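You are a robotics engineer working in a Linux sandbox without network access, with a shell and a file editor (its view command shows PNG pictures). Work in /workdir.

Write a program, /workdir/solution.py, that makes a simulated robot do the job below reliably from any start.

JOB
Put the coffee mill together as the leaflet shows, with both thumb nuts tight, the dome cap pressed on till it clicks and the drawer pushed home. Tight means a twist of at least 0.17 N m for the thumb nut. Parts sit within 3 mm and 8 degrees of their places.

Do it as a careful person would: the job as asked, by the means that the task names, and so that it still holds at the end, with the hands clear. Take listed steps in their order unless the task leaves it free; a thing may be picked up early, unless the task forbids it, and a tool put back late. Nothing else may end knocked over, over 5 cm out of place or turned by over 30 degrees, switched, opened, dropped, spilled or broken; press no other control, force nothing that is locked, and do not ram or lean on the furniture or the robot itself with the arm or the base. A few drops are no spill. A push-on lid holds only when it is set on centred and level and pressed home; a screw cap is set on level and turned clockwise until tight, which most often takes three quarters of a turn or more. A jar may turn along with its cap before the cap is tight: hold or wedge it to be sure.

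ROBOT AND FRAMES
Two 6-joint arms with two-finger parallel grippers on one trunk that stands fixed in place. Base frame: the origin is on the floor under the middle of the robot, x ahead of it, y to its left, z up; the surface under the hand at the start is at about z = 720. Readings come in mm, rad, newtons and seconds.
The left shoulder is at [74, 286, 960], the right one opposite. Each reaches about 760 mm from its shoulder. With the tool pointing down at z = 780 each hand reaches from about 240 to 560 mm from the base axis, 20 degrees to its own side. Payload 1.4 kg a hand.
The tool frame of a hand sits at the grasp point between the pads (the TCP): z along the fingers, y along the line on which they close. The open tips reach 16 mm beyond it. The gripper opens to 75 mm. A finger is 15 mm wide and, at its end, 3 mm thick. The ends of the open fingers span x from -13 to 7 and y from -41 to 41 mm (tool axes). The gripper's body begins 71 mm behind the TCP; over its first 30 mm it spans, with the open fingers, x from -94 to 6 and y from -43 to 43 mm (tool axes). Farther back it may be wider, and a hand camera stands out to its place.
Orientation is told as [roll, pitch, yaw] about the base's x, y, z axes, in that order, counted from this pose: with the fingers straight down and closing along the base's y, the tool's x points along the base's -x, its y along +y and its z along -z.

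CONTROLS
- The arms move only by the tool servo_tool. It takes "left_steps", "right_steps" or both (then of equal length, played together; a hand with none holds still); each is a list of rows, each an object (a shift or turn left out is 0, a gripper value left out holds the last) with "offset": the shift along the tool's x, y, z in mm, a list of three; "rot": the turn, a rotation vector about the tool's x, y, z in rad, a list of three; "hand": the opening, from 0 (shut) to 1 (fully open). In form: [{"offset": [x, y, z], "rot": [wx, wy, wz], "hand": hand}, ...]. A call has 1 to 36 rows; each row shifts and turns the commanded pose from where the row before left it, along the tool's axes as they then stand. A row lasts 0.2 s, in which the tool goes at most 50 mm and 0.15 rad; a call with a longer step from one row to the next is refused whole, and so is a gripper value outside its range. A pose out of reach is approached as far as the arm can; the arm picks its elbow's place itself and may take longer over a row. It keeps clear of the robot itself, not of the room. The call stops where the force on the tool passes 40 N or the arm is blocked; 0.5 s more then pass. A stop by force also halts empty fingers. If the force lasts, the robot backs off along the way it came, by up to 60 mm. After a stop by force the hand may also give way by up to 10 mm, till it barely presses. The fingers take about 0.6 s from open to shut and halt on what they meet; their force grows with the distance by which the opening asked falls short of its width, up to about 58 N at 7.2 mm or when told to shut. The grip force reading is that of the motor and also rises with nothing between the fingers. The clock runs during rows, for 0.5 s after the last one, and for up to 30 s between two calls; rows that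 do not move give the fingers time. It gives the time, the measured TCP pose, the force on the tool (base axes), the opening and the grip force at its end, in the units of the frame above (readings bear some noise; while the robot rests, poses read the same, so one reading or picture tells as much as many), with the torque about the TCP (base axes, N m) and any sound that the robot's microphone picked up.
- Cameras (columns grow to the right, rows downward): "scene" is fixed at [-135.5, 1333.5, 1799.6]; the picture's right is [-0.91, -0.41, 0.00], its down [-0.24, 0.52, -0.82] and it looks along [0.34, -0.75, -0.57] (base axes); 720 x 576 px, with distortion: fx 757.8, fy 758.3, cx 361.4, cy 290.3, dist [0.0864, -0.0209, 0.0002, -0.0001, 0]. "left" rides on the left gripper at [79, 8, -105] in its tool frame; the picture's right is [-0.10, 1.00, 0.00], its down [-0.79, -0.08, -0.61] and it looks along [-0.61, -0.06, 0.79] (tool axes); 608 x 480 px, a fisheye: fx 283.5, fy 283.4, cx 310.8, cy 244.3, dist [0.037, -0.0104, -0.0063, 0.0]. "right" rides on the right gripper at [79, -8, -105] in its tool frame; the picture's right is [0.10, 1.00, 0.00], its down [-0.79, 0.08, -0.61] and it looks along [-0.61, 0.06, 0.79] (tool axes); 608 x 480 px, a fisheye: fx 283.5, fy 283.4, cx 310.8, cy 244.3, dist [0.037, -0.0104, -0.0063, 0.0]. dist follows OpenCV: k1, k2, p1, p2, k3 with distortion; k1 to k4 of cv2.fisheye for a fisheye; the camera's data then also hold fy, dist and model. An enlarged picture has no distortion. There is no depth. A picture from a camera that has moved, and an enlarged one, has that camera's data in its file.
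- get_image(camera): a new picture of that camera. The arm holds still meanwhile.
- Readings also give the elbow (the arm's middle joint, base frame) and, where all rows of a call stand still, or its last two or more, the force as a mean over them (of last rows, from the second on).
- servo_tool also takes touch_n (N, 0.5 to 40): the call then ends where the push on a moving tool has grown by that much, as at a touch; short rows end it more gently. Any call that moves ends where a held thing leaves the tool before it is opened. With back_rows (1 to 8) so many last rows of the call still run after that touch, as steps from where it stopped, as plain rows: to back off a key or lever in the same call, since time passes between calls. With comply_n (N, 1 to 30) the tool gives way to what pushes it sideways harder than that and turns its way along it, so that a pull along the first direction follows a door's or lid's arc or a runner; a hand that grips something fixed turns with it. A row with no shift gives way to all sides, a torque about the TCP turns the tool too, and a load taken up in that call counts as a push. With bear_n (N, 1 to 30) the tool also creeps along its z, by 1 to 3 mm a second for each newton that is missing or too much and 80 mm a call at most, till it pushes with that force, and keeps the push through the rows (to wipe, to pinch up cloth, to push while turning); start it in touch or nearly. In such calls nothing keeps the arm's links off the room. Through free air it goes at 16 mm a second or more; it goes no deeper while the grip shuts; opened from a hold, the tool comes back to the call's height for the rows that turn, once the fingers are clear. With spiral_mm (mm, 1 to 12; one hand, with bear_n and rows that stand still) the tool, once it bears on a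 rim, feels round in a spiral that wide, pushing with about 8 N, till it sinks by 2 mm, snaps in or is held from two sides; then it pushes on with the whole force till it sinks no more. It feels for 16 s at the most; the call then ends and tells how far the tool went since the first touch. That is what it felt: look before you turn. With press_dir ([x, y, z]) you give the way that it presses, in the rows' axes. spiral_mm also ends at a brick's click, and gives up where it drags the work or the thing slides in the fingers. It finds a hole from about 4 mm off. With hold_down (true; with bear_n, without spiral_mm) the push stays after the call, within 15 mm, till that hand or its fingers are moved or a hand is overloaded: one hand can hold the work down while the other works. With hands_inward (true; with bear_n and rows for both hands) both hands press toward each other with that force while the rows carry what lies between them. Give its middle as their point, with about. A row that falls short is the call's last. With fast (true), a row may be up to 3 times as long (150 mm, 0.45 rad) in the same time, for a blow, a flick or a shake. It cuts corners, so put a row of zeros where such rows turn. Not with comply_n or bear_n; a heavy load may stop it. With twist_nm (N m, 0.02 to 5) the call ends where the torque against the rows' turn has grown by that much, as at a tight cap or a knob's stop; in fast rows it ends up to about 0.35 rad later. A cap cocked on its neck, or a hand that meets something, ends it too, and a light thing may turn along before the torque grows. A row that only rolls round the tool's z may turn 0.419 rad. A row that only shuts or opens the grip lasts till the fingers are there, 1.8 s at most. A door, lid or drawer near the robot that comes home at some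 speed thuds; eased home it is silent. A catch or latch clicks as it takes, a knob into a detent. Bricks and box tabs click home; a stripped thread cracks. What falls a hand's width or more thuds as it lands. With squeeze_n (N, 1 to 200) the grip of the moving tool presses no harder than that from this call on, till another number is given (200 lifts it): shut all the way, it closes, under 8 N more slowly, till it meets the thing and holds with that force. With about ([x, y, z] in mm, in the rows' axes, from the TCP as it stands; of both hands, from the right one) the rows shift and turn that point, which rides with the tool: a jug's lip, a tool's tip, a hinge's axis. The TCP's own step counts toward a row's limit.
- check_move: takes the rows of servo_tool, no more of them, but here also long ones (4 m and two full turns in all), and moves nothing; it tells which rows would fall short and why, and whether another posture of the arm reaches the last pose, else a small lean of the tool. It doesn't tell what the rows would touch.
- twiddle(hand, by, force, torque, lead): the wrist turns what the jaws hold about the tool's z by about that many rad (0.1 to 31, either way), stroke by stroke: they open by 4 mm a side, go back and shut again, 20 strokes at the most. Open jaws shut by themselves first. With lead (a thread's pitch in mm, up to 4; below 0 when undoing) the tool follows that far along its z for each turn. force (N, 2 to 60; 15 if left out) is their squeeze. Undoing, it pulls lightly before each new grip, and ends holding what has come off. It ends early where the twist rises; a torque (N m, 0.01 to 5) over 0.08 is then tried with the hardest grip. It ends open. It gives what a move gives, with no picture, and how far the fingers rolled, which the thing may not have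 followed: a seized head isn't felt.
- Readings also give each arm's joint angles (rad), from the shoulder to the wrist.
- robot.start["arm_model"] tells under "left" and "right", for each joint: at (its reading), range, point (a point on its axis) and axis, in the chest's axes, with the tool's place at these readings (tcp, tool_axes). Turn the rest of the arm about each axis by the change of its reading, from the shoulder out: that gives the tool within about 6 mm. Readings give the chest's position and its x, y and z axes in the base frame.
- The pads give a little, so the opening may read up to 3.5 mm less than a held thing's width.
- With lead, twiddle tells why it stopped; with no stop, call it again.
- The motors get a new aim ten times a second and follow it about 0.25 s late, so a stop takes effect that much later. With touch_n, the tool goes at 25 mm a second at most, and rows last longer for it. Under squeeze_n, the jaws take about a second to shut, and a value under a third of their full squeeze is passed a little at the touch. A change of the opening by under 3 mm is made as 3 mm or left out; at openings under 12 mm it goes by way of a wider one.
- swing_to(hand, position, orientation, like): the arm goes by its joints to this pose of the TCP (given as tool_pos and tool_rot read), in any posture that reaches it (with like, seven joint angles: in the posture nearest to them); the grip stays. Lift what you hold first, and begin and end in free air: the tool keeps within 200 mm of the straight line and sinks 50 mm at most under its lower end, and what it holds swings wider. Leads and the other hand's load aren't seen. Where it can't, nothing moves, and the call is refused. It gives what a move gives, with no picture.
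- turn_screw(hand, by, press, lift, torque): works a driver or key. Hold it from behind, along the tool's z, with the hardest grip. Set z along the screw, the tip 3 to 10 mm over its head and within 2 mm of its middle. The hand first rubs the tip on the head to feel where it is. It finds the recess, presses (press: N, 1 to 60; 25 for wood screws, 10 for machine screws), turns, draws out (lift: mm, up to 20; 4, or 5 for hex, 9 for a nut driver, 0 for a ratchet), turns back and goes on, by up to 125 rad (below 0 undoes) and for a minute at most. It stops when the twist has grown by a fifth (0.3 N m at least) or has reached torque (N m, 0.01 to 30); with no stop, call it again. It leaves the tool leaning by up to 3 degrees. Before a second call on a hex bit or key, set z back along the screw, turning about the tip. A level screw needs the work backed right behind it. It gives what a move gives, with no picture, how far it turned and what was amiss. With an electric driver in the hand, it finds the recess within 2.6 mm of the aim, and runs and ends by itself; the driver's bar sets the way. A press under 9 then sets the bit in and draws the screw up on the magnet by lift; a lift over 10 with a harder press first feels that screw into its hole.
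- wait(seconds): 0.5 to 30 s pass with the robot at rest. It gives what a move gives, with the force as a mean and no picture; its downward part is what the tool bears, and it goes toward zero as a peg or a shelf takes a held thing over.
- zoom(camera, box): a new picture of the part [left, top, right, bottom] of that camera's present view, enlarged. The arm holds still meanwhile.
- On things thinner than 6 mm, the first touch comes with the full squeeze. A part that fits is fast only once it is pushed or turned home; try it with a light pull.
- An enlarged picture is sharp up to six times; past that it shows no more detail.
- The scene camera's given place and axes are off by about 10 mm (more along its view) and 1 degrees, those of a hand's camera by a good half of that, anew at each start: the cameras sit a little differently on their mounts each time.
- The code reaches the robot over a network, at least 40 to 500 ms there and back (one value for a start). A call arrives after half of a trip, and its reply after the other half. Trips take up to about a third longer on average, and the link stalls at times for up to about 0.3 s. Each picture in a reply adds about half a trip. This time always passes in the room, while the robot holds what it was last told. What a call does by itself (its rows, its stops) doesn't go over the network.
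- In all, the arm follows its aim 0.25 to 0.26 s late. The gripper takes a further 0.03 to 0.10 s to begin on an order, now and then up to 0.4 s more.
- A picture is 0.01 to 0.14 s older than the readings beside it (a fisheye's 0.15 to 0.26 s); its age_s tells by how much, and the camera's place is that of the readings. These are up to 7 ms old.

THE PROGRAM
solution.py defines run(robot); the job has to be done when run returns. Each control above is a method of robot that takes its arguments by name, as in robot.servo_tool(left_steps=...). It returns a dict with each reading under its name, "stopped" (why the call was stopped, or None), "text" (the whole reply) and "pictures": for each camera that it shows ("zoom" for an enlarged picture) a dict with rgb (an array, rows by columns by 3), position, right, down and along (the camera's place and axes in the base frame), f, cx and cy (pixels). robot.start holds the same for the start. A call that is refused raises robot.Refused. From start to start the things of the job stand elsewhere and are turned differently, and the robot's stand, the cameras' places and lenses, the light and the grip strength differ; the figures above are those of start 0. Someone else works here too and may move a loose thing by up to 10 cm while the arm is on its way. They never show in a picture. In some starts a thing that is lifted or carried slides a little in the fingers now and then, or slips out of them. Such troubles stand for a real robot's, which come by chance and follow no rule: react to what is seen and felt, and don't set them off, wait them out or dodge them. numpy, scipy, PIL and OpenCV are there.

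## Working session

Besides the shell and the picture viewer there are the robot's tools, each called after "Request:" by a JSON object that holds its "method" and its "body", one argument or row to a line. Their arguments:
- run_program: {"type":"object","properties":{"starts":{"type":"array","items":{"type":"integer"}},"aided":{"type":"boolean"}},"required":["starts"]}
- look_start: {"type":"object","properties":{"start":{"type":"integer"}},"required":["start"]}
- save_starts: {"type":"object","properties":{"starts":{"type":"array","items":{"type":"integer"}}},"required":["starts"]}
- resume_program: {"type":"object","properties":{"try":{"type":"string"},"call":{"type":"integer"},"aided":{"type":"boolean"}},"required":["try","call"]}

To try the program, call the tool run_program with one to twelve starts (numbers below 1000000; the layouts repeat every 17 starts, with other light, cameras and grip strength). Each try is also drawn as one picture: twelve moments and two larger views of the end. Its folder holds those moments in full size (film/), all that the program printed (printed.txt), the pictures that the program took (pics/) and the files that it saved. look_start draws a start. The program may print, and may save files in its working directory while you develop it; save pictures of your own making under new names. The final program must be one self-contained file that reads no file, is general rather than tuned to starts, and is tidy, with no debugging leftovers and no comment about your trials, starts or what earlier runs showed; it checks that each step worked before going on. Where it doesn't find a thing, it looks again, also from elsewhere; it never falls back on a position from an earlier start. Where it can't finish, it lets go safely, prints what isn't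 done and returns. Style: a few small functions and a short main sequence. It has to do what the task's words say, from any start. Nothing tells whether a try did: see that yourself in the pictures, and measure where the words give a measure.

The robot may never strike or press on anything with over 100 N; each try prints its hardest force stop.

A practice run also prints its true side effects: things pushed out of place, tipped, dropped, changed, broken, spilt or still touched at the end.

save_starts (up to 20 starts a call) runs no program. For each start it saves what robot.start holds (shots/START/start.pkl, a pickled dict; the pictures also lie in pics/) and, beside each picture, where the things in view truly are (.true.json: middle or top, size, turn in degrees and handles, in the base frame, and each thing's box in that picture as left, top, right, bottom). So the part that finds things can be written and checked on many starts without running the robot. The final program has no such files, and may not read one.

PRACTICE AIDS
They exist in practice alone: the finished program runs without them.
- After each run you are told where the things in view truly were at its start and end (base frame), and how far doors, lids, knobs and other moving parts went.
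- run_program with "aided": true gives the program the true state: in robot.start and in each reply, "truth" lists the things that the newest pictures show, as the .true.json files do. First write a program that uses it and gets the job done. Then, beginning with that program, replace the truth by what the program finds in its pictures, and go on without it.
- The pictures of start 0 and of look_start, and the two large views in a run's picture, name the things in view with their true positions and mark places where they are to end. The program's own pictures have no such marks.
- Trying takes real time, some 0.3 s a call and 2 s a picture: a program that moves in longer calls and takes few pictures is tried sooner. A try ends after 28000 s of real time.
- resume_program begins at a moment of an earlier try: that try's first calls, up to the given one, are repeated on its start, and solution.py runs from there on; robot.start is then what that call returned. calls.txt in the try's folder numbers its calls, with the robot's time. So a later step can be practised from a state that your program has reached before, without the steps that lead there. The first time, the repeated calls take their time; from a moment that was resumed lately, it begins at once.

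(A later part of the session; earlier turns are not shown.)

```bash
cd /workdir; cat src/d_arm.py src/e_plan.py
```

```text
# ---------------------------------------------------------------- the arms

OPEN, FIRM = 75., 200
STIFFNESS = np.array([80, 80, 80, 10, 10, 10]) * 1e3
MOST_BIAS = np.array([12, 12, 20, .07, .07, .07])
EVERY, LEVEL = np.ones(6), np.array([1, 1, 0, 1, 1, 1])
ERROR_SIZES = np.r_[np.full(6, .04), 300, 300, 10, np.full(3, .01)]


def camera_place(picture):
    return pose(picture['position'], np.c_[picture['right'], picture['down'], picture['along']])


def between(A, B, step, angle=.1):
    """Poses along the straight way from A to B."""
    d = diff(B, A)
    count = int(max(1, np.ceil(length(d[:3]) / step), np.ceil(length(d[3:]) / angle)))
    return np.array([nudge(A, d * k / count) for k in range(1, count + 1)])


def lead(q, force):
    """How far the soft joints have to be commanded beyond q for the tool to exert that force."""
    shifts = forward(q[..., None, :] + 1e-5 * np.eye(6))[..., :3, 3] - forward(q)[..., None, :3, 3]
    return (shifts * force[..., None, :]).sum(-1) / 1e-5 / STIFFNESS


class Arm:
    """One arm with its camera. It learns its joint offsets, its foot's place and its camera's turn from the bench."""

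    def __init__(self, robot, side):
        self.robot, self.side, self.reply = robot, side, dict(robot.start)
        self.sign = 1 if side == 'left' else -1
        self.foot = np.array([60, 300 * self.sign, 960.])
        self.errors = np.r_[np.zeros(6), self.foot - [550, 0, 805], np.zeros(3)]
        self.expected = self.errors.copy()
        picture = robot.start['pictures'][side]
        self.lens = inv(self.raw()) @ camera_place(picture)
        self.fisheye = View(picture, np.eye(4))
        self.sightings, self.clicks, self.moving = [], 0, False
        self.reset()

    def reset(self):
        """aim is what the motors were told, goal what was meant by it: they differ by the bias and the force's lead."""
        self.aim, self.goal = self.raw(), joints(pose(-self.foot) @ self.raw())
        self.force, self.bias, self.applied = np.zeros(3), np.zeros(6), np.zeros(9)

    def call(self, name, **arguments):
        reply = getattr(self.robot, name)(**arguments)
        self.reply.update(reply)
        self.clicks += 'snap' in reply['text'] or 'click' in reply['text']
        self.moving = name in ('servo_tool', 'swing_to')
        return reply

    def read(self, name):
        return np.array(self.reply[f'{self.side}_{name}'], float)

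    def raw(self):
        return pose(self.read('tool_pos'), Rotation.from_euler('xyz', self.read('tool_rot')).as_matrix() @ DOWN)

    def gap(self):
        return float(self.read('finger_gap'))

    def angles(self):
        return joints(pose(-self.foot) @ self.raw()) + self.errors[:6]

    def forward(self, q):
        return pose(self.errors[6:9]) @ forward(q)

    def joints(self, T):
        return joints(pose(-self.errors[6:9]) @ T)

    def room(self, T):
        """How far each joint is from its limits at T."""
        q = self.joints(T) - self.errors[:6]
        return np.minimum(q - LIMITS[:, 0], LIMITS[:, 1] - q)

    def reaches(self, T):
        return self.room(T).min(-1) > 0

    def pose(self):
        return self.forward(self.angles())

    def camera(self):
        """The camera's place in the tool frame."""
        return pose(R=turn(self.errors[9:])) @ self.lens

    def body(self):
        return Shape(fingers(self.gap()), 50), self.pose()

    def aimed(self):
        return self.forward(self.goal + self.errors[:6])

    def play(self, poses, gap=None, forces=None, **options):
        """Commands the poses, one row each. Gives why it stopped early, if it did."""
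        extras = np.linspace(self.applied, np.r_[self.force, self.bias], len(poses) + 1)[1:]
        if forces is not None:
            extras[:, :3] = forces
        q = self.joints(np.array([nudge(T, extra[3:]) for T, extra in zip(poses, extras)]))
        q = np.clip(q + lead(q, extras[:, :3]) - self.errors[:6], *STOPS.T)
        aims = [self.aim, *(pose(self.foot) @ forward(q))]
        aims = np.concatenate([[self.aim], *(between(A, B, 48, .145) for A, B in zip(aims, aims[1:]))])
        steps = [diff(step, np.eye(4)) for step in inv(aims[:-1]) @ aims[1:]]
        rows = [{'offset': d[:3].tolist(), 'rot': d[3:].tolist()} for d in steps]
        if gap is not None:
            rows[0]['hand'] = float(np.clip(gap / OPEN, 0, 1))
        for k in range(0, len(rows), 36):
            stopped = self.servo(rows[k:k + 36], **options)
            if stopped:
                return stopped
        self.aim, self.goal, self.applied = aims[-1], self.joints(poses[-1]) - self.errors[:6], extras[-1]

    def servo(self, rows, **options):
        stopped = self.call('servo_tool', **{self.side + '_steps': rows}, **options)['stopped']
        if stopped:
            self.reset()
        return stopped

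    def go(self, *poses, step=10, gap=None):
        """Commands straight lines through the poses."""
        corners = [self.aimed(), *poses]
        if self.play(np.concatenate([between(A, B, step) for A, B in zip(corners, corners[1:])]), gap):
            raise Trouble('the hand met something')

    def trim(self, axes=EVERY):
        """Adds what the soft joints left of the last move to the bias, along those axes."""
        self.bias = np.clip(self.bias + .75 * np.multiply(axes, diff(self.aimed(), self.pose())), -MOST_BIAS, MOST_BIAS)

    def settle(self, T, within=.8, tries=5, height=None):
        """Goes straight to T and trims till it is within so much of it, and within height of its height."""
        height = height or 1.6 * within
        for k in range(tries + 1):
            error = diff(T, self.pose())
            level = abs(error[2]) < height
            if level and length(error[:2]) < within and length(error[3:]) < .015 * max(1, within):
                return True
            if k == tries:
                return False
            if length(diff(T, self.aimed())[:3]) < 4:
                self.trim(LEVEL if level else EVERY)
            self.go(T, step=np.clip(length(error[:3]) / 3, 3, 12))

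    def relax(self):
        """Stops pressing."""
        self.force, self.bias = np.zeros(3), np.clip(self.bias, -3, 3) * LEVEL
        self.go(self.pose())

    def resync(self):
        """A stop or a row that fell short leaves the commanded pose unknown. A swing on the spot, in free air, sets it anew."""
        angles = Rotation.from_matrix(self.aim[:3, :3] @ DOWN).as_euler('xyz')
        with contextlib.suppress(self.robot.Refused):
            self.call('swing_to', hand=self.side, position=self.aim[:3, 3].tolist(), orientation=angles.tolist(),
                      like=self.read('joint angles').tolist())

    def on_track(self):
        error = diff(self.pose(), self.aimed())
        return length(error[:2]) < 16 and abs(error[2]) < 30 and length(error[3:]) < .1

    def grip(self, gap, squeeze=FIRM):
        self.servo([{'hand': float(np.clip(gap / OPEN, 0, 1))}], squeeze_n=squeeze)

    def look(self, centre=None, radius=0):
        """The whole fisheye picture, or an enlarged one of a ball round centre. Pictures lag, so the arm comes to rest first."""
        if self.moving:
            before = self.pose()  # DEV
            self.call('wait', seconds=.5)
            log('   creep', diff(self.pose(), before)[:3])  # DEV
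        place = self.pose() @ self.camera()
        if centre is None:
            reply = self.call('get_image', camera=self.side)
        else:
            wide = self.fisheye.moved(place)
            half = max(75, radius * wide.focus / length(centre - place[:3, 3]))
            middle = np.clip(wide.project(centre), half, wide.size - half)
            corners = np.clip([middle - half, middle + half], 0, wide.size)
            reply = self.call('zoom', camera=self.side, box=corners.ravel().astype(int).tolist())
        return View(list(reply['pictures'].values())[0], self.pose() @ self.camera())

    def calibrate_camera(self):
        """Finds how the camera sits on the hand from pictures of the fingers."""
        sights = []
        for gap in (25, OPEN):
            self.grip(gap)
            view = self.look(self.pose()[:3, 3], 62).moved(inv(self.pose()))
            sights.append((view, Shape(fingers(self.gap()), 2), ()))
        sigma = (7, 5, 8, .01, .01, .01)
        starts = [T for view, shape, _ in sights for T, _ in search(view, shape, [np.eye(4)], sigma, (), 4, 20000)]
        T, score = max((refine(sights, T, sigma, np.eye(4), (18, 12, 6, 4)) for T in starts), key=lambda r: r[1])
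        if score > .55:
            self.lens = inv(T) @ self.lens
        return score > .55

    def find_bench(self, covers=()):
        """Looks at the bench and corrects the arm's idea of where it is."""
        view = self.look()
        guesses, sigma = [np.eye(4)], (4, 4, 4, .015, .015, .015)
        if len(self.sightings) < 3:
            sigma = (20, 20, 12, .04, .04, .05)
        if not self.sightings:
            guesses = [pose([x, y, 0]) for x in range(-100, 101, 40) for y in range(-140, 141, 40)]
        T, score = fit(view, BENCH, guesses, sigma, [self.body(), *covers], 6, 6000 * len(guesses[:8]))
        if score > .55:
            self.learn(inv(T) @ view.place)
        return score > .55

    def learn(self, camera):
        self.sightings.append((joints(pose(-self.foot) @ self.raw()), camera))
        q, cameras = map(np.array, zip(*self.sightings))

        def misfits(e):
            D = pose(e[6:9]) @ forward(q + e[:6]) @ pose(R=turn(e[9:])) @ self.lens @ inv(cameras)
            return np.c_[D[:, :3, 3] / 1.2, Rotation.from_matrix(D[:, :3, :3]).as_rotvec() / .005]

        self.errors = least_squares(lambda e: np.r_[misfits(e).ravel(), (e - self.expected) / ERROR_SIZES],
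                                    self.errors, loss='soft_l1', f_scale=2, x_scale=np.minimum(ERROR_SIZES, 10)).x
        return length(misfits(self.errors)[:, :3]) * 1.2


# ---------------------------------------------------------------- planning

CELL, CORNER, CELLS = 2., np.array([-640., -760.]), (500, 760)
MARGINS, CROWDING = (1.5, 4, 8, 14), np.array([np.inf, 2, 1, .4])
SLACK, LOOSE = 12, 6
FINGER_POINTS = surface(fingers(0), 6)
FINGER_POINTS = np.r_[FINGER_POINTS[FINGER_POINTS[:, 2] > -24], surface(fingers(0), 12)]
PALM_POINTS = surface([box(-101, 11, -48, 48, -100, -67), rod(36, -190, -100, (-43.5, 0, 0))], 16)
CAMERA_POINTS = surface([box(-14, 14, -14, 14, -27, 2)], 14)
CASE_POINTS = surface(CASE, 1.5)


def hand_points(gap, camera=None):
    """Points on the hand and its camera, in the tool frame, each with the height it has to keep clear."""
    points = np.r_[FINGER_POINTS + np.outer(np.where(FINGER_POINTS[:, 1] < 0, -gap / 2, gap / 2), Y), PALM_POINTS]
    if camera is not None:
        housing = apply(camera, CAMERA_POINTS)
        points = np.r_[points, housing, np.linspace(housing.mean(0), [0, 0, -140], 10)]
    return points, .6 + .06 * np.maximum(0, length(points - 16 * Z) - gap / 2 - 15)


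def cells(P):
    return tuple(np.moveaxis(np.clip(((P[..., :2] - CORNER) / CELL + .5).astype(int), 0, np.array(CELLS) - 1), -1, 0))


def disc(radius):
    k = np.arange(-int(radius + .5), int(radius + .5) + 1)
    return (np.hypot(k[:, None], k) <= radius + .3).astype(np.uint8)


def cell_places():
    return np.moveaxis(np.indices(CELLS), 0, -1) * CELL + CORNER


def within(P, edges):
    return (P[..., 0] >= edges[0]) & (P[..., 0] <= edges[1]) & (P[..., 1] >= edges[2]) & (P[..., 1] <= edges[3])


def ground(P):
    """The height of the bare bench under P."""
    return np.where(within(P, BOARD_EDGES), BOARD, TABLE)


def grounded(part, T):
    """T, raised or lowered until the part touches the bare bench."""
    P = apply(T, part.points)
    return lifted(T, (ground(P) - P[:, 2]).max())


class Terrain:
    """The height of everything on the bench, widened by each of the margins."""

    def __init__(self, heights, points):
        self.heights = heights.astype(np.float32)
        np.maximum.at(self.heights, cells(points), points[:, 2])
        self.widened = np.stack([cv2.dilate(self.heights, disc(m / CELL)) for m in MARGINS], -1)

    def crowding(self, T, points, clear):
        """A cost for each pose by how near the points come to anything: infinite where they hit."""
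        costs = [np.zeros(0)]
        for some in np.array_split(T, 1 + len(T) // 500):
            P = apply(some, points)
            near = (self.widened[cells(P)] > (P[..., 2] - clear)[..., None]).any(1)
            costs.append(np.where(near, CROWDING, 0).sum(1))
        return np.concatenate(costs)


def strain(arm, T):
    """A cost for each tool pose by how far it leans and how near the joints are to their limits."""
    room, tilt = arm.room(T), np.pi - lean(T)
    cost = 12 * (np.maximum(0, .4 - room) ** 2).sum(-1) + 3 * np.maximum(0, tilt - .35) ** 2
    return np.where((room.min(-1) > .03) & (tilt < 1.25), cost, np.inf)


def effort(arm, terrain, T, gaps, start):
    """The cost of having the hand at each of the poses T, opened by gaps, when it comes from start."""
    cost, gaps = strain(arm, T) + strain(arm, start), np.broadcast_to(gaps, T.shape[:-2])
    for gap in np.unique(gaps):
        i = np.isfinite(cost) & (gaps == gap)
        cost[i] += terrain.crowding(T[i], *hand_points(gap, arm.camera()))
    return cost


def route(arm, terrain, T, gap, load):
    """A free way to T in three legs of tool poses: up, across and down. The load is points that ride with the tool."""
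    points, clear = hand_points(gap, arm.camera())
    points, clear = np.r_[points, load], np.r_[clear, np.zeros(len(load))]
    start, ways = arm.pose(), []
    for height in range(-60, 221, 20):
        stops = arm.joints(np.array([start, *(drawn_in(arm, lifted(E, max(0, height - E[2, 3]))) for E in (start, T)), T]))
        legs = [arm.forward(np.linspace(a, b, 2 + int(np.abs(b - a) @ [40, 40, 28, 16, 16, 12]))[1:])
                for a, b in zip(stops, stops[1:])]
        cost = np.minimum(terrain.crowding(legs[1], points, clear + 20), 30).sum() + .01 * height
        ways.append((cost, legs))
        if cost < 2.5:
            break
    return min(ways, key=lambda entry: entry[0])[1]


def drawn_in(arm, T):
    """T, moved toward the shoulder as far as it takes to reach it."""
    options = pose(np.outer(np.arange(0, 200, 8), unit((arm.errors[6:9] - T[:3, 3]) * [1, 1, 0]))) @ T
    return options[np.argmax(arm.reaches(options))]


def paced(way, start):
    """Thins a dense way out to rows that speed up and slow down gently."""
    way = np.r_[[start], way]
    steps = np.array([diff(B, A) for A, B in zip(way, way[1:])])
    total = np.r_[0, np.cumsum(np.maximum(length(steps[:, :3]) / 44, length(steps[:, 3:]) / .135) + 1e-6)]
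    count = int(total[-1]) + 4
    speeds = np.minimum(1, np.minimum(np.arange(1, count + 1), np.arange(count, 0, -1)) / 3)
    marks = np.interp(np.cumsum(speeds) / speeds.sum() * total[-1], total, np.arange(len(way)))
    return [nudge(way[k], steps[k] * (mark - k)) for mark, k in zip(marks, np.minimum(marks.astype(int), len(steps) - 1))]
```

```bash
cd /workdir; cat src/f_parts.py src/g_work.py
```

```text
# ---------------------------------------------------------------- the parts

def pad_spots(tilt, height):
    """Places on the pads for the middle of a band of that height: by how low the fingertips come, or fixed."""
    tip = np.interp(tilt, [-.5, 0, .5, .85], [-5, .5, 3.5, 6.5])
    drop = max((6.5 - tip) * np.sin(tilt), (-5.4 - tip) * np.sin(tilt))
    up = np.array([-np.sin(tilt), 0, -np.cos(tilt)])
    return [[tip, 0, 16] + (height / 2 - drop - level) * up for level in (-6, -2, 1.5, 3.5)] + [(-1, 0, 12), (-3, 0, 8)]


def hold(centre, height, width, headings=circle(24), flaw=0., floor=-99):
    """Grasps (tool poses in the part's frame) on an upright band of a part, with their widths and flaws.

    The fingertips stay above floor.
    """
    tilts = np.radians(np.arange(-144, 145, 6))
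    spots = np.array([pad_spots(tilt, height) for tilt in tilts])
    G = (tool(centre, np.reshape(headings, (-1, 1, 1)), tilts[:, None]) @ pose(-spots)).reshape(-1, 4, 4)
    x, _, z = np.moveaxis(apply(inv(G), centre + np.outer(np.linspace(-.5, .5, 7) * height, Z)), -1, 0)
    inside = np.minimum.reduce([6.5 - x, 16 - z, .76 * (x + 5.4) + .65 * (15.2 - z)])
    cover = np.clip(inside / 3 + .2, 0, 1).mean(1)
    good = (cover > .3) & (apply(G, np.array([[6.5, 0, 15.6], [-5.4, 0, 15.6]]))[..., 2].min(1) > floor)
    return G[good], np.full(good.sum(), width), flaw + 5 * (1 - cover[good])


def hold_ends(height):
    """Grasps on the two ends of a small cylinder that lies on its side."""
    G = [pose(height / 2 * Z) @ spin(Z, circle(24)) @ spin(X, side) @ tool((0, 0, 0)) @ pose(-np.array(spot))
         for side in (-np.pi / 2, np.pi / 2) for spot in ((0, 0, 12), (-1, 0, 9))]
    return np.concatenate(G), np.full(96, height), np.ones(96)


class Part:
    """A loose part. Its pose is kept in the frame of its carrier: a hand, the mill or (None) the bench.

    holds: the ways to take it; seat: its pose in the mill, which it also fits after each of so many turns;
    rolls: the turns about its x axis in which it may lie; halts: heights over the seat at which it is
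    lined up; fall: how far it may drop into the seat; twist: how far it is turned to and fro to find the way in;
    entry: the height to which it sinks freely; leeway: how much higher it may seem to be and yet be in.
    """
    entry, leeway, slack, done, brinks = 0, 4.5, SLACK, False, ()

    def __init__(self, name, solids, holds, seat, turns, rolls, halts, weight=.4, fall=0, twist=0.):
        self.name, self.turns, self.halts, self.weight, self.fall, self.twist = name, turns, halts, weight, fall, twist
        self.points = surface(solids, 1.5)
        self.middle = (self.points.min(0) + self.points.max(0)) / 2
        self.radius = length(self.points - self.middle).max()
        self.shape = Shape(solids, np.clip(self.radius / 25, 1, 3))
        self.grasps, self.widths, self.flaws = map(np.concatenate, zip(*holds))
        self.seats, self.rests = seat @ spin(Z, circle(turns)), spin(X, np.radians(rolls))
        self.seat, self.local, self.carrier, self.last_seen = seat, None, None, None
        self.evidence = self.width = 0

    @property
    def pose(self):
        return self.local if self.carrier is None else self.carrier.pose() @ self.local

    @pose.setter
    def pose(self, T):
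        self.local = T if self.carrier is None else inv(self.carrier.pose()) @ T

    def hand_to(self, carrier):
        T, self.carrier = self.pose, carrier
        self.pose = T

    def forget(self):
        self.last_seen, self.local, self.carrier, self.evidence = self.centre(), None, None, 0

    def centre(self):
        return apply(self.pose, self.middle)

    def like(self, T, model):
        """Among the poses that look the same as T, the one nearest to the model."""
        angle = heading(inv(model) @ T)
        step = 2 * np.pi / self.turns
        return T @ spin(Z, -angle if self.turns >= 24 else -step * np.round(angle / step))

    def shun(self, grasp):
        """Makes the grasps like one that has failed less attractive."""
        D = inv(self.grasps[grasp]) @ self.grasps
        self.flaws += 2 * ((length(D[:, :3, 3]) < 12) & (np.trace(D[:, :3, :3], 0, 1, 2) > 2.75))

    def readings(self):
        """The poses that the part may be taken to have."""
        flipped = self.pose @ pose(self.middle) @ spin(X, np.pi) @ pose(-self.middle)
        reversible = self.name in ('bush', 'collar')
        return [T for T in (self.pose, flipped) if lean(T) < 2.1] if reversible else [self.pose]

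    def shut_out(self, place):
        """An infinite cost for the grasps whose open hand cannot come straight down over the part at that place."""
        R = pose(R=place[:3, :3])
        alone, cost = Terrain(np.full(CELLS, -1e3), apply(R, self.points)), np.full(len(self.grasps), np.inf)
        for width in np.unique(self.widths):
            i = np.flatnonzero((self.widths == width) & (lean(R @ self.grasps) > 1.7))
            cost[i[np.isfinite(alone.crowding(R @ self.grasps[i], hand_points(width + self.slack)[0], 0))]] = 0
        return cost

    def way_in(self, shop):
        """The part's poses at the start and at the end of its way into each of its seats."""
        seats = self.goal(shop, 0) @ inv(self.seat) @ self.seats
        return lifted(seats, self.halts[0]), lifted(seats, self.fall + self.entry / 2)

    def way_out(self):
        """The shift, in the axes of the case, that takes the part clear of its seat."""
        return (self.halts[0] + 12) * Z

    def goal(self, shop, height):
        """The pose that the part should have at that height over its seat."""
        return shop.mill.pose() @ lifted(self.seat, height)

    def seated(self, shop):
        """The poses that the part may have in its seat or part of the way in."""
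        return pose(np.outer(np.linspace(0, 1.2, 8), shop.mill.pose()[:3, :3] @ self.way_out())) @ self.goal(shop, 0)

    def miss(self, shop):
        """The shift and turn from the seat to where the part is, in the axes of the case."""
        to_case = inv(shop.mill.pose())
        goal = to_case @ self.goal(shop, 0)
        return diff(self.like(to_case @ self.pose, goal), goal) * [1, 1, 1, 1, 1, self.turns < 12]

    def is_in(self, shop):
        miss = self.miss(shop)
        return length(miss[:2]) < 4.5 and -5 < miss[2] < max(6, self.entry + 3) and length(miss[3:]) < .13

    def put_in(self, shop, arm):
        lower_in(shop, arm)

    def finish(self, shop):
        pass


class Drawer(Part):
    def way_in(self, shop):
        return (shop.mill.pose() @ pose(shift) @ self.seats for shift in ([-116, 0, 30], [-74, 0, 0]))

    def way_out(self):
        return -60 * X

    def is_in(self, shop):
        miss = self.miss(shop)
        return -80 < miss[0] < 5 and abs(miss[1]) < 8 and abs(miss[2]) < 9 and length(miss[3:]) < .2

    def note_out(self, shop, out):
        """Notes how far the drawer stands out of the case. Near home it can only lie square to it."""
        self.local = pose(out * X) @ self.seat if out > -15 else pose((out - self.miss(shop)[0]) * X) @ self.local

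    def put_in(self, shop, arm):
        slide_in(shop, arm)

    def finish(self, shop):
        push_home(shop, self)


class Hopper(Part):
    def goal(self, shop, height):
        return shop.mill.pose() @ pose(shop.spindle_offset() * (height > 40)) @ lifted(self.seat, height)


class Nut(Part):
    entry, leeway, caught = 7.5, 3, None

    def forget(self):
        """Once the thread has caught, the nut cannot be anywhere else."""
        if self.caught is None:
            super().forget()
        else:
            self.local = self.caught

    def finish(self, shop):
        tighten(shop, self)


class OnSpindle(Part):
    def goal(self, shop, height):
        return shop.mill.pose() @ pose(shop.spindle_offset()) @ lifted(self.seat, height)


class Crank(OnSpindle):
    """It may also lie upside down, on its knob. It is then let go at a brink, from which it falls on its side."""
    brinks = spin(Y, -.15) @ spin(X, np.radians([128, -128]))

    def __init__(self, *arguments, **options):
        super().__init__(*arguments, **options)
        self.rests = np.r_[self.rests, [spin(Y, -.25) @ spin(X, np.pi)]]

    def seated(self, shop):
        return np.r_[super().seated(shop), self.goal(shop, 0) @ spin(Z, circle(32))]

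    def goal(self, shop, height):
        spindle = shop.part('spindle')
        return super().goal(shop, height) @ spin(Z, heading(spindle.like(spindle.local, np.eye(4))))

    def is_in(self, shop):
        miss = self.miss(shop)
        return length(miss[:2]) < 4.5 and abs(miss[2]) < 6 and lean(self.pose) < .2

    def finish(self, shop):
        aim_crank(shop, self)


class Cap(OnSpindle):
    entry, leeway, clicked = 3.3, 2, False

    def is_in(self, shop):
        return self.clicked

    def put_in(self, shop, arm):
        clicks = arm.clicks
        lower_in(shop, arm)
        press_on(shop, arm, clicks)
        self.clicked = arm.clicks > clicks
        if not self.clicked:
            raise Trouble('the cap does not click')


def make_parts():
    """The parts in the order of the leaflet."""
    drawer = [frame([(0, 0, .4), (46.1, 42.2, .4), (46.1, 42.2, 37.2), (42.5, 38.6, 37.2), (42.5, 38.6, 4.3), (0, 0, 4.3)], (46.1, 0, 0)),
              box(-7, 0, -48, 48, 0, 43.4),
              lathe([(3.9, 0), (3.9, 7), (8.8, 9), (8.8, 16.3), (7.2, 19.3), (0, 19.3)], pose([-7, 0, 23.8]) @ FRONT, 20)]
    burr = [frame([(11, 11, 0), (22, 22, 0), (22, 22, 17.6), (21.9, 21.9, 17.6), (11, 11, 17.6)]),
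            lathe([(21.5, 17.6), (21.1, 17.6), (21.1, 28.1), (16.5, 28.1), (16.5, 17.6)])]
    spindle = [lathe([(0, 0), (14.6, 0), (14.6, 6.8), (6.8, 24.1), (4.9, 24.1), (4.9, 62.1), (0, 62.1)]),
               box(-3.3, 3.3, -3.3, 3.3, 62.1, 81.8), lathe([(2.9, 81.8), (2.9, 87.5), (2.4, 89), (1.5, 90), (0, 90)], sides=20)]
    hopper = [box(-65, 65, -65, 65, 0, 2.25), box(-6.4, 6.4, -36, 36, 34, 38.4), tube(6.2, 10.8, 34, 52.5),
              lathe([(27, 2.25), (31, 11), (36.8, 22.7), (40.1, 39.7), (36.4, 39.7), (33.8, 22.7), (25, 2.25)]),
              *[lathe([(4.1, 2.3), (4, 2.3), (4, 0)], pose(s), 20) for s in STUDS]]
    nut = [lathe([(3.05, 0), (7, 0), (7, 4), (12.2, 4), (12.35, 5.5), (12.35, 12.5), (12.2, 14), (3.05, 14), (3.05, 0)])]
    lobes = 16 - .74 * np.cos(12 * circle(72))
    collar = [lathe([(4.7, 0), (lobes, 0), (lobes, 9.1), (4.7, 9.1), (4.7, 0)], sides=72)]
    knob = [(5.1, 3.7), (5.6, 10), (8.8, 14), (11.4, 17.6), (12, 22), (11.8, 26), (10.4, 29.1), (7.6, 31), (4, 31.8), (0, 32)]
    crank = [frame([(3.9, 3.9, 0), (8.9, 8.9, 0), (8.9, 8.9, 10.9), (3.9, 3.9, 10.9), (3.9, 3.9, 0)]),
             box(8.9, 79.7, -5.8, 5.8, .1, 3.8), lathe(knob, pose(73 * X), 24)]
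    cap = [lathe([(3, 8), (3, 0), (8, 0), *((8 * np.cos(a), 11.5 + 6 * np.sin(a)) for a in circle(24)[:7])])]
    two, four = circle(2), circle(4)
    return [
        Drawer('drawer', drawer, [*(hold((22, y, 29), 14, 3.6, two) for y in (-40.4, 40.4)), hold((-3.5, 0, 37), 12, 7, two + np.pi / 2)],
               pose([-52.4, 0, -66.8]), 1, [0, 90, -90, 180], [30], weight=1),
        Part('bush', [tube(3.6, 8, 0, 10)], [hold((0, 0, 5), 10, 16), hold_ends(10)], pose(-17.4 * Z), 24, [0, 90], [24], weight=0, fall=7),
        Part('burr', burr, [hold((0, 0, 23), 10, 42, floor=19), hold((0, 0, 12), 11, 44, four, 1)],
             pose(-17.4 * Z), 4, [0, 90, 180], [24], weight=2, fall=2, twist=.03),
        Part('spindle', spindle, [hold((0, 0, 48), 16, 9.8), hold((0, 0, 72), 16, 7, four, .5)], pose(-7.4 * Z), 4, [0, 98], [23], weight=.8),
        Hopper('hopper', hopper, [hold((0, 0, 46), 13, 22, floor=40)], pose(1.2 * Z), 2, [0], [90, 54, 22], weight=3.5, twist=.015),
        *[Nut('nut', nut, [hold((0, 0, 9), 10, 25), hold_ends(14)], pose(stud + 4 * Z), 24, [0, 90, 180], [18]) for stud in STUDS],
        OnSpindle('collar', collar, [hold((0, 0, 4.5), 9, 33), hold_ends(9)], pose(55 * Z), 12, [0, 90], [34]),
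        Crank('crank', crank, [hold((0, 0, 6), 10, 18, two), hold((0, 0, 8), 6, 18, two + np.pi / 2, 1, floor=4.5), hold((73, 0, 22), 9, 24, flaw=10)],
              pose(64 * Z) @ spin(Z, -np.pi / 2), 1, [0, 80, -80], [25], weight=.7, twist=.12),
        Cap('cap', cap, [hold((0, 0, 6.5), 9, 16), hold_ends(17)], pose(75 * Z), 24, [0, 90, 180], [14], weight=0)]


# ---------------------------------------------------------------- the bench and what is on it

SEEN = .6
NEAR, ABOUT = np.array([2, 2, 2, .03, .03, .04]), np.array([5, 5, 4, .08, .08, .1])


class Mill:
    """The case, which carries the parts that are in place."""

    def __init__(self):
        self.place, self.shape, self.lost = np.eye(4), Shape(CASE, 50), False

    def pose(self):
        return self.place


class Workshop:
    """The two arms and what is known of the bench."""

    def __init__(self, robot):
        self.arms = [Arm(robot, 'right'), Arm(robot, 'left')]
        self.parts, self.mill = make_parts(), Mill()
        self.heights = ground(cell_places())

    def part(self, name):
        return next(p for p in self.parts if p.name == name)

    def held(self, arm):
        return next((p for p in self.parts if p.carrier is arm), None)

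    def known(self, without=None):
        return [p for p in self.parts if p.local is not None and p is not without]

    def spindle_offset(self):
        """How far the tip of the spindle leans off the middle of the case."""
        return apply(self.part('spindle').local, 88 * Z) * [1, 1, 0]

    def terrain(self, without=None):
        things = [apply(p.pose, p.points) for p in self.known(without) if p.carrier not in self.arms]
        x = cell_places()[..., 0]
        heights = np.select([x < self.arms[0].errors[6] + 105, x > 140], [95, 190], self.heights)
        return Terrain(heights, np.concatenate([apply(self.mill.pose(), CASE_POINTS), *things]))

    def covers(self, arm, without=None):
        """The things that may hide others."""
        return [arm.body(), (self.mill.shape, self.mill.pose()), *((p.shape, p.pose) for p in self.known(without))]

    def travel(self, arm, T, gap=None):
        """Moves the hand to T, over whatever is in the way, once the other hand is parked."""
        for other in self.arms:
            if other is not arm:
                self.park(other)
        self.steer(arm, T, gap)

    def park(self, arm):
        T = tool(arm.errors[6:9] + [250, 150 * arm.sign, 50], .5 * arm.sign, .3)
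        if length(diff(T, arm.pose())[:3]) > 30:
            self.steer(arm, T, None)

    def steer(self, arm, T, gap):
        part = self.held(arm)
        load = np.zeros((0, 3)) if part is None else apply(part.local, part.points[::1 + len(part.points) // 300])
        for _ in range(2):
            up, across, down = route(arm, self.terrain(), T, max(arm.gap(), gap or 0), load)
            arm.settle(up[-1], 6, 3)
            arm.resync()
            arm.settle(up[-1], 8, 3)
            arm.bias = np.zeros(6)
            if arm.play(paced(across, arm.aimed()) + paced(down, across[-1]) * (len(down) > 1), gap):
                raise Trouble('the hand was stopped on its way')
            if arm.on_track():
                return
            log('   OFF TRACK', arm.side, diff(arm.pose(), arm.aimed()) * DEG, T[:3, 3])  # DEV
            arm.reset()
        raise Trouble('the hand does not get there')

    def see_mill(self, arm, wide=False):
        """Looks where the case stands now: near where it stood, or all round."""
        mounted = [p for p in self.parts if p.done]
        shape = Shape(CASE + [apply(p.local, g) for p in mounted for g in p.shape.solids], 3, least=100)
        others = [arm.body(), *((p.shape, p.pose) for p in self.known() if p not in mounted)]
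        view = arm.look()
        T, score = fit(view, shape, [levelled(self.mill.pose())], (5, 5, 2, .01, .01, .04), others, 3)
        if wide and score < .7:
            guesses = [levelled(self.mill.pose()) @ pose([x, y, 0]) @ spin(Z, yaw) for x in (-80, 0, 80) for y in (-80, 0, 80) for yaw in (-.4, 0, .4)]
            T, score = max((T, score), fit(view, shape, guesses, (30, 30, 2, .01, .01, .15), others, 8, 150000), key=lambda r: r[1])
        note(view, shape, T, others, 'mill', score, np.eye(4))  # DEV
        self.mill.lost = score < (.38 if length(diff(T, self.mill.pose())[:2]) < 6 and not wide else .55)
        if self.mill.lost:
            raise Trouble('the case is not where it was')
        self.mill.place = T

    def see(self, arm, part, sigmas=(NEAR, ABOUT), view=None):
        """Looks closely at the part and corrects its pose. Gives whether it was there."""
        view = view or arm.look(part.centre(), part.radius + 15)
        for sigma in sigmas:
            T, score = fit(view, part.shape, [part.pose], sigma, self.covers(arm, part))
            note(view, part.shape, T, self.covers(arm, part), part.name, score, part.pose, self)  # DEV
            if score > SEEN:
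                part.pose = part.like(T, part.pose)
                return True
        return False

    def see_held(self, arm):
        """Looks how the part lies in the hand, and how the spindle under it stands."""
        part, spindle = self.held(arm), self.part('spindle')
        view = arm.look(part.centre(), part.radius + 22)
        hidden = len(view.contour(part.shape, part.pose, self.covers(arm, part))[0]) < part.shape.least
        if arm.gap() < part.width - 4 - part.width / 10 or not (hidden or self.see(arm, part, view=view)):
            raise Trouble(f'the {part.name} has slipped')
        if isinstance(part, OnSpindle) and length(part.miss(self)[:3]) < 60 and part.miss(self)[2] > part.halts[0] - 3:
            guesses = spindle.pose @ spin(Z, np.arange(-2, 4) * np.pi / 12)
            T, score = fit(view, spindle.shape, guesses, (.3, .3, .6, .012, .012, .1), self.covers(arm, spindle))
            note(view, spindle.shape, T, self.covers(arm, spindle), 'spindle', score, spindle.pose, self)  # DEV
            if score > SEEN:
                spindle.pose = T
```

```bash
cd /workdir; cat src/h_find.py src/i_hand.py
```

```text
# ---------------------------------------------------------------- finding the parts

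SHARP, FOUND, SMALL = .24, .68, 20
AREA = (-350, 112, -520, 540)
LOOKOUTS = np.array([(-190, -230), (-20, -170), (-70, 230), (-170, 10), (-30, -320), (-80, 400)])
BOARD_SHAPE = Shape([box(*BOARD_EDGES, TABLE, BOARD)], 2)
HAND_SKIN = surface([*fingers(0), box(-101, 11, -60, 60, -110, -66)], 2.5)


def silhouette(view, points, grow):
    mask, u = np.zeros(view.size[::-1], np.uint8), view.project(points)
    mask[tuple(u[view.holds(u, 0)].astype(int).T[::-1])] = 1
    return cv2.dilate(mask, disc(grow)) > 0


def from_above(view, mask):
    """A mask of the picture, laid on the cells of the bench."""
    places = cell_places()
    u = view.project(np.dstack([places, ground(places) + 5])).astype(np.float32)
    return cv2.remap(mask.astype(np.uint8), u, None, cv2.INTER_NEAREST)


def sharp_edges(shop, arm, view):
    """The pixels on sharp edges other than those of hand, board and case. Blue and green heaps become obstacles."""
    hand = silhouette(view, apply(arm.pose(), HAND_SKIN), 12)
    board, _ = refine([(view, BOARD_SHAPE, shop.covers(arm))], np.eye(4), NEAR / 2 + [2, 2, 0, 0, 0, 0])
    bench = silhouette(view, apply(board, BOARD_SHAPE.points), 3) | silhouette(view, apply(shop.mill.pose(), CASE_POINTS), 6)
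    rim = length(np.moveaxis(np.indices(hand.shape), 0, -1) - view.centre[::-1]) > view.focus
    heap = cv2.morphologyEx((view.tones[..., 1:].max(2) - view.tones[..., 0] > .6).astype(np.uint8), cv2.MORPH_OPEN, disc(4))
    mound = np.minimum(60, CELL * cv2.distanceTransform(from_above(view, heap & ~hand), cv2.DIST_L2, 3))
    shop.heights = np.maximum(shop.heights, ground(cell_places()) + mound)
    slope = length(np.dstack([cv2.Sobel(view.tones, cv2.CV_32F, k, 1 - k) / 4 for k in (0, 1)]))
    return (slope > SHARP) & ~(hand | bench | rim | (cv2.dilate(heap, disc(9)) > 0))


def blobs(view, mask):
    """The centre and the radius of each patch of the mask that lies on the bench."""
    places = cell_places()
    count, labels = cv2.connectedComponents(cv2.morphologyEx(from_above(view, mask) * within(places, AREA), cv2.MORPH_CLOSE, disc(5)))
    patches = [places[labels == k].astype(np.float32) for k in range(1, count)]
    return [np.hstack(cv2.minEnclosingCircle(patch)) for patch in patches if len(patch) > 8]


def resting_poses(part, rest, spot, eye):
    """The poses of the part, lying flat or leaning on the board's edge, in which its middle is seen in line with spot."""
    sides = np.abs(spot[[0, 0, 1, 1]] - BOARD_EDGES)
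    axis, steepest = [-Y, Y, X, -X][sides.argmin()], min(.55, 13 / part.radius) * (sides.min() < part.radius + 10)
    turns = part.turns if abs(rest[2, 2]) > .9 else 1
    poses = []
    for slope in np.linspace(0, steepest, 1 + int(steepest / .2 + .5)):
        for yaw in np.arange(0, 2 * np.pi / turns, min(.53, 21 / part.radius, .27 if turns == 12 else 1)):
            T = pose(spot) @ spin(axis, slope) @ spin(Z, yaw) @ rest @ pose(-part.middle)
            height = apply(grounded(part, T), part.middle)[2] - spot[2]
            poses.append(grounded(part, pose((eye - spot) * height / (eye - spot)[2]) @ T))
    return poses


def match(view, part, guesses, sigma, covers):
    """How much of the view the part explains round the guesses, by its edges and its colour, and its pose."""
    T, score = fit(view, part.shape, guesses, sigma, covers, 4, 1200 * len(guesses) + 3000)
    i, P, _, _ = view.contour(part.shape, T, covers)
    if part.radius < SMALL and len(i):
        u = view.project(.75 * P + .25 * apply(T, part.middle)).astype(int)
        warmth = np.median(view.tones[u[:, 1], u[:, 0]] @ [1, 0, -1]) - 1.1
        score -= .08 + .25 * np.clip(.2 + (warmth if part.name == 'collar' else -warmth), 0, 1)
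    score -= .02 * (1 - T[2, 2]) ** 2
    log(f'|{part.name} {lean(T) * 57.3:.0f} {score:.2f}', end='')  # DEV
    return (score > FOUND) * (score - .5) * np.sqrt(part.shape.weights[i].sum() * part.shape.step), T


def recognise(shop, arm, view, spot, radius, parts):
    """For each kind among the parts, and each way it may lie, how well it explains a patch: (evidence, part, pose)."""
    results = []
    for part in {p.name: p for p in parts}.values():
        spread = 3 + .25 * radius + .4 * max(0, part.radius - radius)
        covers = [cover for cover in shop.covers(arm, part) if length(cover[1][:3, 3] - spot) > 12 or radius > 0]
        for rest in part.rests:
            evidence, T = match(view, part, resting_poses(part, rest, spot, view.place[:3, 3]), (spread, spread, 2.5, .1, .1, .13), covers)
            results.append((evidence, part, T))
    return sorted(results, key=lambda result: -result[0])


def overlook(shop, centre, swivel, height, tilt):
    """Brings the nearer hand to where its camera overlooks the bench round centre."""
    arm = min(shop.arms, key=lambda a: length(centre - a.errors[6:8]))
    centre = np.maximum(centre, [arm.errors[6] + 275, -np.inf])
    yaw = np.arctan2(*(centre - arm.errors[6:8])[::-1]) + swivel
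    shop.travel(arm, drawn_in(arm, tool([*centre, height], yaw, tilt) @ pose(50 * X)), 0)
    return arm


def scan(shop, centre, swivel):
    """Looks down on the bench round centre and identifies the things that are new there, the largest first."""
    arm = overlook(shop, centre, swivel, 130, .1)
    view, tried = arm.look(), []
    sharp = sharp_edges(shop, arm, view)
    note_scan(shop, arm, view, sharp)  # DEV
    for _ in range(15):
        for part in shop.known():
            sharp &= ~silhouette(view, apply(part.pose, part.points), 6)
        new = [blob for blob in blobs(view, sharp) if length(blob[:2] - centre) < 240 and all(length(blob - old) > 6 for old in tried)]
        if not new:
            return
        *place, radius = max(new, key=lambda blob: blob[2])
        tried.append([*place, radius])
        spot = np.r_[place, ground(np.array(place)) + 5]
        parts = sorted((p for p in shop.parts if p.carrier is None and p.radius < 2 * radius + 40), key=lambda p: -p.evidence)
        close = arm.look(spot, radius + 40)
        better = [result for result in recognise(shop, arm, close, spot, radius, parts) if result[0] > result[1].evidence]
        note_found(shop, arm, close, spot, radius, better[0] if better else (0, None, None))  # DEV
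        if better:
            evidence, part, T = better[0]
            part.evidence, part.pose = evidence, T


def search_mill(shop, part, swivel):
    """Looks where the case stands, and for the part in its seat or on top of the mill."""
    arm = overlook(shop, shop.mill.pose()[:2, 3], swivel, 150, .3)
    arm.grip(OPEN)
    shop.see_mill(arm, wide=True)
    if part.local is None:
        view, covers, top = arm.look(shop.mill.pose()[:3, 3], 110), shop.covers(arm), shop.terrain().heights
        spots = apply(shop.mill.pose(), np.array([(x, y, 0) for x in range(-50, 51, 25) for y in range(-50, 51, 25)]))
        lying = [pose(spot) @ spin(Z, RNG.uniform(0, 7)) @ rest @ pose(-part.middle) for spot in spots for rest in [*part.rests, *part.rests[1:]]]
        lying = [lifted(T, np.percentile(top[cells(apply(T, part.points))] - apply(T, part.points)[:, 2], 80)) for T in lying]
        evidence, T = max(match(view, part, part.seated(shop), ABOUT, covers), match(view, part, lying, (12, 12, 5, .2, .2, .4), covers), key=lambda r: r[0])
        if evidence > 0 and all(length(p.centre() - apply(T, part.middle)) > 12 for p in shop.known() if p.name == part.name):
            part.evidence, part.pose = evidence, T


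def find(shop, part):
    """Looks for the part where it was last seen and then all over the bench, from new places each time round."""
    for spread in (0, 1, 1, 1):
        near = [] if part.last_seen is None else [part.last_seen[:2]]
        if near and length(near[0] - shop.mill.pose()[:2, 3]) < 130 or spread:
            search_mill(shop, part, spread * RNG.uniform(-.6, .6))
        for centre in [*near, *sorted(LOOKOUTS, key=lambda c: length(c - near[0]) if near else 0)]:
            if part.local is not None:
                return
            scan(shop, centre + spread * RNG.uniform(-50, 50, 2), spread * RNG.uniform(-.7, .7))
    if part.local is None:
        raise Lost(f'the {part.name} is nowhere to be seen')


def see_to_pick(shop, arm, part):
    """Looks closely at a part before it is taken. It may lie otherwise than it seemed from afar, and a small one may be another."""
    view, spot = arm.look(part.centre(), part.radius + 15), part.centre()
    small, on_bench = part.radius < SMALL, spot[2] < BOARD + part.radius + 8
    if on_bench and (small or not shop.see(arm, part, [ABOUT], view)):
        rivals = [p for p in shop.parts if p.carrier is None and p.radius < SMALL] if small else [part]
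        evidence, other, T = recognise(shop, arm, view, spot, 0, sorted(rivals, key=lambda p: p is part or -p.evidence))[0]
        log()  # DEV
        if evidence > 0 and (other is not part or not small or abs(lean(T) - lean(part.pose)) > .6):
            part.forget()
            other.evidence, other.pose = np.inf, T
            raise Trouble(f'what was taken for the {part.name} is the {other.name}, lying otherwise')
    if not shop.see(arm, part, [ABOUT], view):
        raise Moved(part)


# ---------------------------------------------------------------- choosing grasps and places

Plan = namedtuple('Plan', 'cost arm grasp seat place')
NO_PLAN = Plan(np.inf, None, None, None, None)
LANE = (-205, -60, -58, 58)


def cheapest(plans):
    return min(plans, key=lambda plan: plan.cost, default=NO_PLAN)


def in_lane(shop, P):
    """Which points lie where the drawer has to pass."""
    return within(apply(inv(shop.mill.pose()), P), LANE)


def in_the_way(shop, part):
    """The other loose parts that lie in the drawer's lane, and small ones that the growing mill would shut in."""
    def blocks(other):
        P = apply(other.pose, other.points)
        by_the_case = np.abs(apply(inv(shop.mill.pose()), other.centre())[:2]).max() < 100 and P[:, 2].min() < BOARD + 8
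        return other.radius < SMALL and by_the_case or isinstance(part, Drawer) and (in_lane(shop, P) & (P[:, 2] > BOARD + 2)).any()

    return [p for p in shop.known(part) if p.carrier is None and blocks(p)]


def neighbours(shop, part):
    """The loose parts that lie close by this one, the nearest first."""
    gaps = {p: length(p.centre() - part.centre()) - p.radius - part.radius for p in shop.known(part) if p.carrier is None}
    return sorted((p for p in gaps if gaps[p] < 40), key=gaps.get)


def free_spots(shop, terrain, part, count):
    """Level, bare spots with room round them, spread over the part of the bench that the hands reach."""
    places = cell_places()
    bare = (terrain.heights < ground(places) + 1) & ~in_lane(shop, np.dstack([places, terrain.heights]))
    level = cv2.morphologyEx(ground(places), cv2.MORPH_GRADIENT, disc(1)) == 0
    room, flat = (cv2.distanceTransform(m.astype(np.uint8), cv2.DIST_L2, 3) * CELL for m in (bare, level))
    reach = np.min([np.abs(length(places - arm.errors[6:8]) - 400) for arm in shop.arms], 0)
    merit = np.minimum(room - part.radius, 60) - .2 * reach - .3 * np.maximum(0, np.abs(places[..., 1]) - 250)
    merit -= .5 * np.maximum(0, -200 - places[..., 0])
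    merit[(room < part.radius + 10) | (flat < part.radius + 5)] = -np.inf
    spots = []
    while len(spots) < count and np.isfinite(merit.max()):
        spots.append(places[np.unravel_index(merit.argmax(), CELLS)])
        merit[length(places - spots[-1]) < 90] = -np.inf
    return spots


class Planner:
    """Finds the easiest way to get a part into the mill, directly or by way of a place on the bench."""

    def __init__(self, shop, part):
        self.shop, self.part, self.terrain = shop, part, shop.terrain(part)
        self.seating = {arm: self.seating_costs(arm) for arm in shop.arms}

    def seating_costs(self, arm):
        """For each grasp and each seat, the cost of putting the part in."""
        part = self.part
        costs = np.full((len(part.grasps), part.turns), np.inf)
        i = np.flatnonzero(np.isfinite(part.shut_out(np.eye(4))))
        starts, ends = (places @ part.grasps[i, None] for places in part.way_in(self.shop))
        costs[i] = effort(arm, self.terrain, ends, part.widths[i, None] + LOOSE, starts)
        steepness = unit(apply(part.grasps, arm.camera()[:3, 3]) - part.grasps[:, :3, 3])[:, 2]
        costs += 25 * np.maximum(0, steepness - .8)[:, None]
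        return costs + isinstance(part, Drawer) * 4 * (np.pi - lean(part.grasps[:, None])) ** 2

    def picking_costs(self, arm, place, costs):
        """The costs of the grasps, with that of picking the part up from the place added."""
        i = np.flatnonzero(np.isfinite(costs))
        T, costs = place @ self.part.grasps[i], costs + self.part.flaws
        costs[i] += effort(arm, self.terrain, T, self.part.widths[i] + self.part.slack, lifted(T, 25))
        return costs

    def direct(self, place):
        plans, shut_out = [], self.part.shut_out(place)
        for arm, seating in self.seating.items():
            costs = self.picking_costs(arm, place, seating.min(1) + shut_out)
            k = costs.argmin()
            plans.append(Plan(costs[k], arm, k, self.part.seats[seating[k].argmin()], None))
        return cheapest(plans)

    def placing(self, arm, place, grasps, widths, costs):
        """The best of the grasps for setting the part down at the place, where it may sway the last bit by itself."""
        alike = place @ spin(Z, circle(self.part.turns))[:, None] @ grasps
        sways = np.array([0, -.15, .15, -.3, .3])
        T = alike[lean(alike).round(3).argmax(0), np.arange(len(grasps)), None] @ spin(Y, sways)
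        total = costs[:, None] + 25 * sways ** 2 + effort(arm, self.terrain, T, widths[:, None] + LOOSE, lifted(T, 25))
        k, j = np.unravel_index(total.argmin(), total.shape)
        return Plan(total[k, j], arm, k, None, grounded(self.part, T[k, j] @ inv(grasps[k])))

    def places(self, rest):
        return [grounded(self.part, pose([*spot, 0]) @ spin(Z, yaw + RNG.uniform(0, .5)) @ rest @ pose(-self.part.middle))
                for spot in free_spots(self.shop, self.terrain, self.part, 6) for yaw in circle(10)]

    def detour(self, rest):
        """A place on the bench, in that rest, from which the part is easier to get in, and the grasp that takes it there."""
        part, plans, places = self.part, [], self.places(rest)
        later = [min(self.direct(place).cost, 40 + 10 * place[0, 2]) + 5 * lean(rest) for place in places]
        fits = (lean(rest @ spin(Z, circle(part.turns))[:, None] @ part.grasps) > 1.85).any(0)
        shut_out = np.where(fits, part.shut_out(part.pose), np.inf)
        for arm in self.shop.arms:
            costs = self.picking_costs(arm, part.pose, shut_out)
            i = np.argsort(costs)[:min(150, np.isfinite(costs).sum())]
            for place, cost in zip(places, later):
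                if len(i) and cost < cheapest(plans).cost:
                    plan = self.placing(arm, place, part.grasps[i], part.widths[i], costs[i] + cost)
                    plans.append(plan._replace(grasp=i[plan.grasp]))
        return cheapest(plans)

    def lay_down(self, arm):
        """The best place for the part as it lies in the hand, upright if that can be."""
        grasp, width = inv(self.part.local)[None], np.array([self.part.width])
        return cheapest(self.placing(arm, lifted(place, 8), grasp, width, 10 * lean(place[None]))
                        for rest in self.part.rests for place in self.places(rest))

    def best(self, aside):
        """The direct way if it is easy and the part is not just to be put aside, else the easiest of all."""
        plan = NO_PLAN if aside else self.direct(self.part.pose)
        for rest in self.part.rests[lean(self.part.rests) < 2.1]:
            if plan.cost > 10 + 10 * lean(rest):
                plan = cheapest([plan, self.detour(rest)])
        return plan if np.isfinite(plan.cost) else cheapest(map(self.detour, self.part.brinks))


def plan_for(shop, part, aside=False):
    """Plans the part's next move, with the fingers opened less where there is little room."""
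    flat = grounded(part, upright_or_resting(part, part.pose))
    shift, level = diff(flat, part.pose), np.ptp(ground(apply(flat, 1.2 * part.points))) == 0
    if part.radius < SMALL and level and length(shift[:3]) < 9 and length(shift[3:]) < .29:
        part.pose = flat
    planner, options = Planner(shop, part), []
    for slack, handicap in (SLACK, 0), (SLACK / 2, 15):
        for T in part.readings():
            if not options or min(option[0] for option in options) > 10 + handicap:
                part.slack, part.pose = slack, T
                plan = planner.best(aside)
                options.append((plan.cost + handicap, plan, slack, T))
    _, plan, part.slack, part.pose = min(options, key=lambda option: option[0])
    return plan


# ---------------------------------------------------------------- picking up and setting down

def reach_for(shop, arm, part, grasp, gap):
    """Brings the open hand round the part, steering it by what its camera sees."""
    planned = part.pose
    shop.travel(arm, lifted(planned @ grasp, 32), gap)
    see_to_pick(shop, arm, part)
    if length(diff(part.pose, planned)[:3]) > 14 or length(diff(part.pose, planned)[3:]) > .3:
        raise Trouble(f'the {part.name} lies otherwise than it seemed')
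    arm.settle(lifted(part.pose @ grasp, 20), 2, height=6)
    for _ in range(3):
        arm.settle(part.pose @ grasp, 1.2)
        if not shop.see(arm, part):
            raise Moved(part)
        log('   off', diff(arm.pose(), part.pose @ grasp) * DEG)  # DEV
        off = length(diff(arm.pose(), part.pose @ grasp)[:3])
        if off < 2.2:
            break
    if off > 5:
        raise Trouble(f'the hand does not get round the {part.name}')


def pick(shop, part, plan):
    """Takes the part and lifts it."""
    arm, width = plan.arm, part.widths[plan.grasp]
    reach_for(shop, arm, part, part.grasps[plan.grasp], width + 1.3 * part.slack)
    part.hand_to(arm)
    part.width = width
    arm.grip(0, FIRM)
    log('   gap', arm.gap())  # DEV
    arm.force = part.weight * Z
    above = lifted(arm.pose(), 30)
    arm.go(above, step=5)
    arm.settle(above, 6)
    shop.see_held(arm)


def release(shop, arm, rise=28):
    """Lets the held part go where it is and rises clear of it."""
    part = shop.held(arm)
    arm.relax()
    part.hand_to(None)
    arm.grip(part.width + LOOSE)
    arm.settle(lifted(arm.pose(), rise), 5)
    return part


def set_down(shop, arm, place):
    """Lowers the held part over the place till it rests, and lets it go."""
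    part = shop.held(arm)
    shop.travel(arm, lifted(place @ inv(part.local), 18))
    T, heights = lifted(place @ inv(part.local), 18), [np.inf, np.inf]
    while len(heights) < 20 and heights[-2] - arm.pose()[2, 3] > 3:
        heights.append(arm.pose()[2, 3])
        T = lifted(T, -6)
        arm.go(T, step=3)
    log('   set down', np.array(heights[2:]), diff(part.pose, place) * DEG)  # DEV
    release(shop, arm)
    part.pose = grounded(part, upright_or_resting(part, part.pose))
    if not shop.see(arm, part):
        raise Moved(part)


def upright_or_resting(part, T):
    """The pose into which the part sways when it is let go at T."""
    ups = part.rests[:, 2, :3] if part.turns == 1 else (part.rests[:, None] @ spin(Z, circle(part.turns)))[..., 2, :3].reshape(-1, 3)
    up = T[:3, :3] @ ups[(ups @ T[2, :3]).argmax()]
    centre = apply(T, part.middle)
    return pose(centre, turn(np.cross(up, Z))) @ pose(-centre) @ T
```

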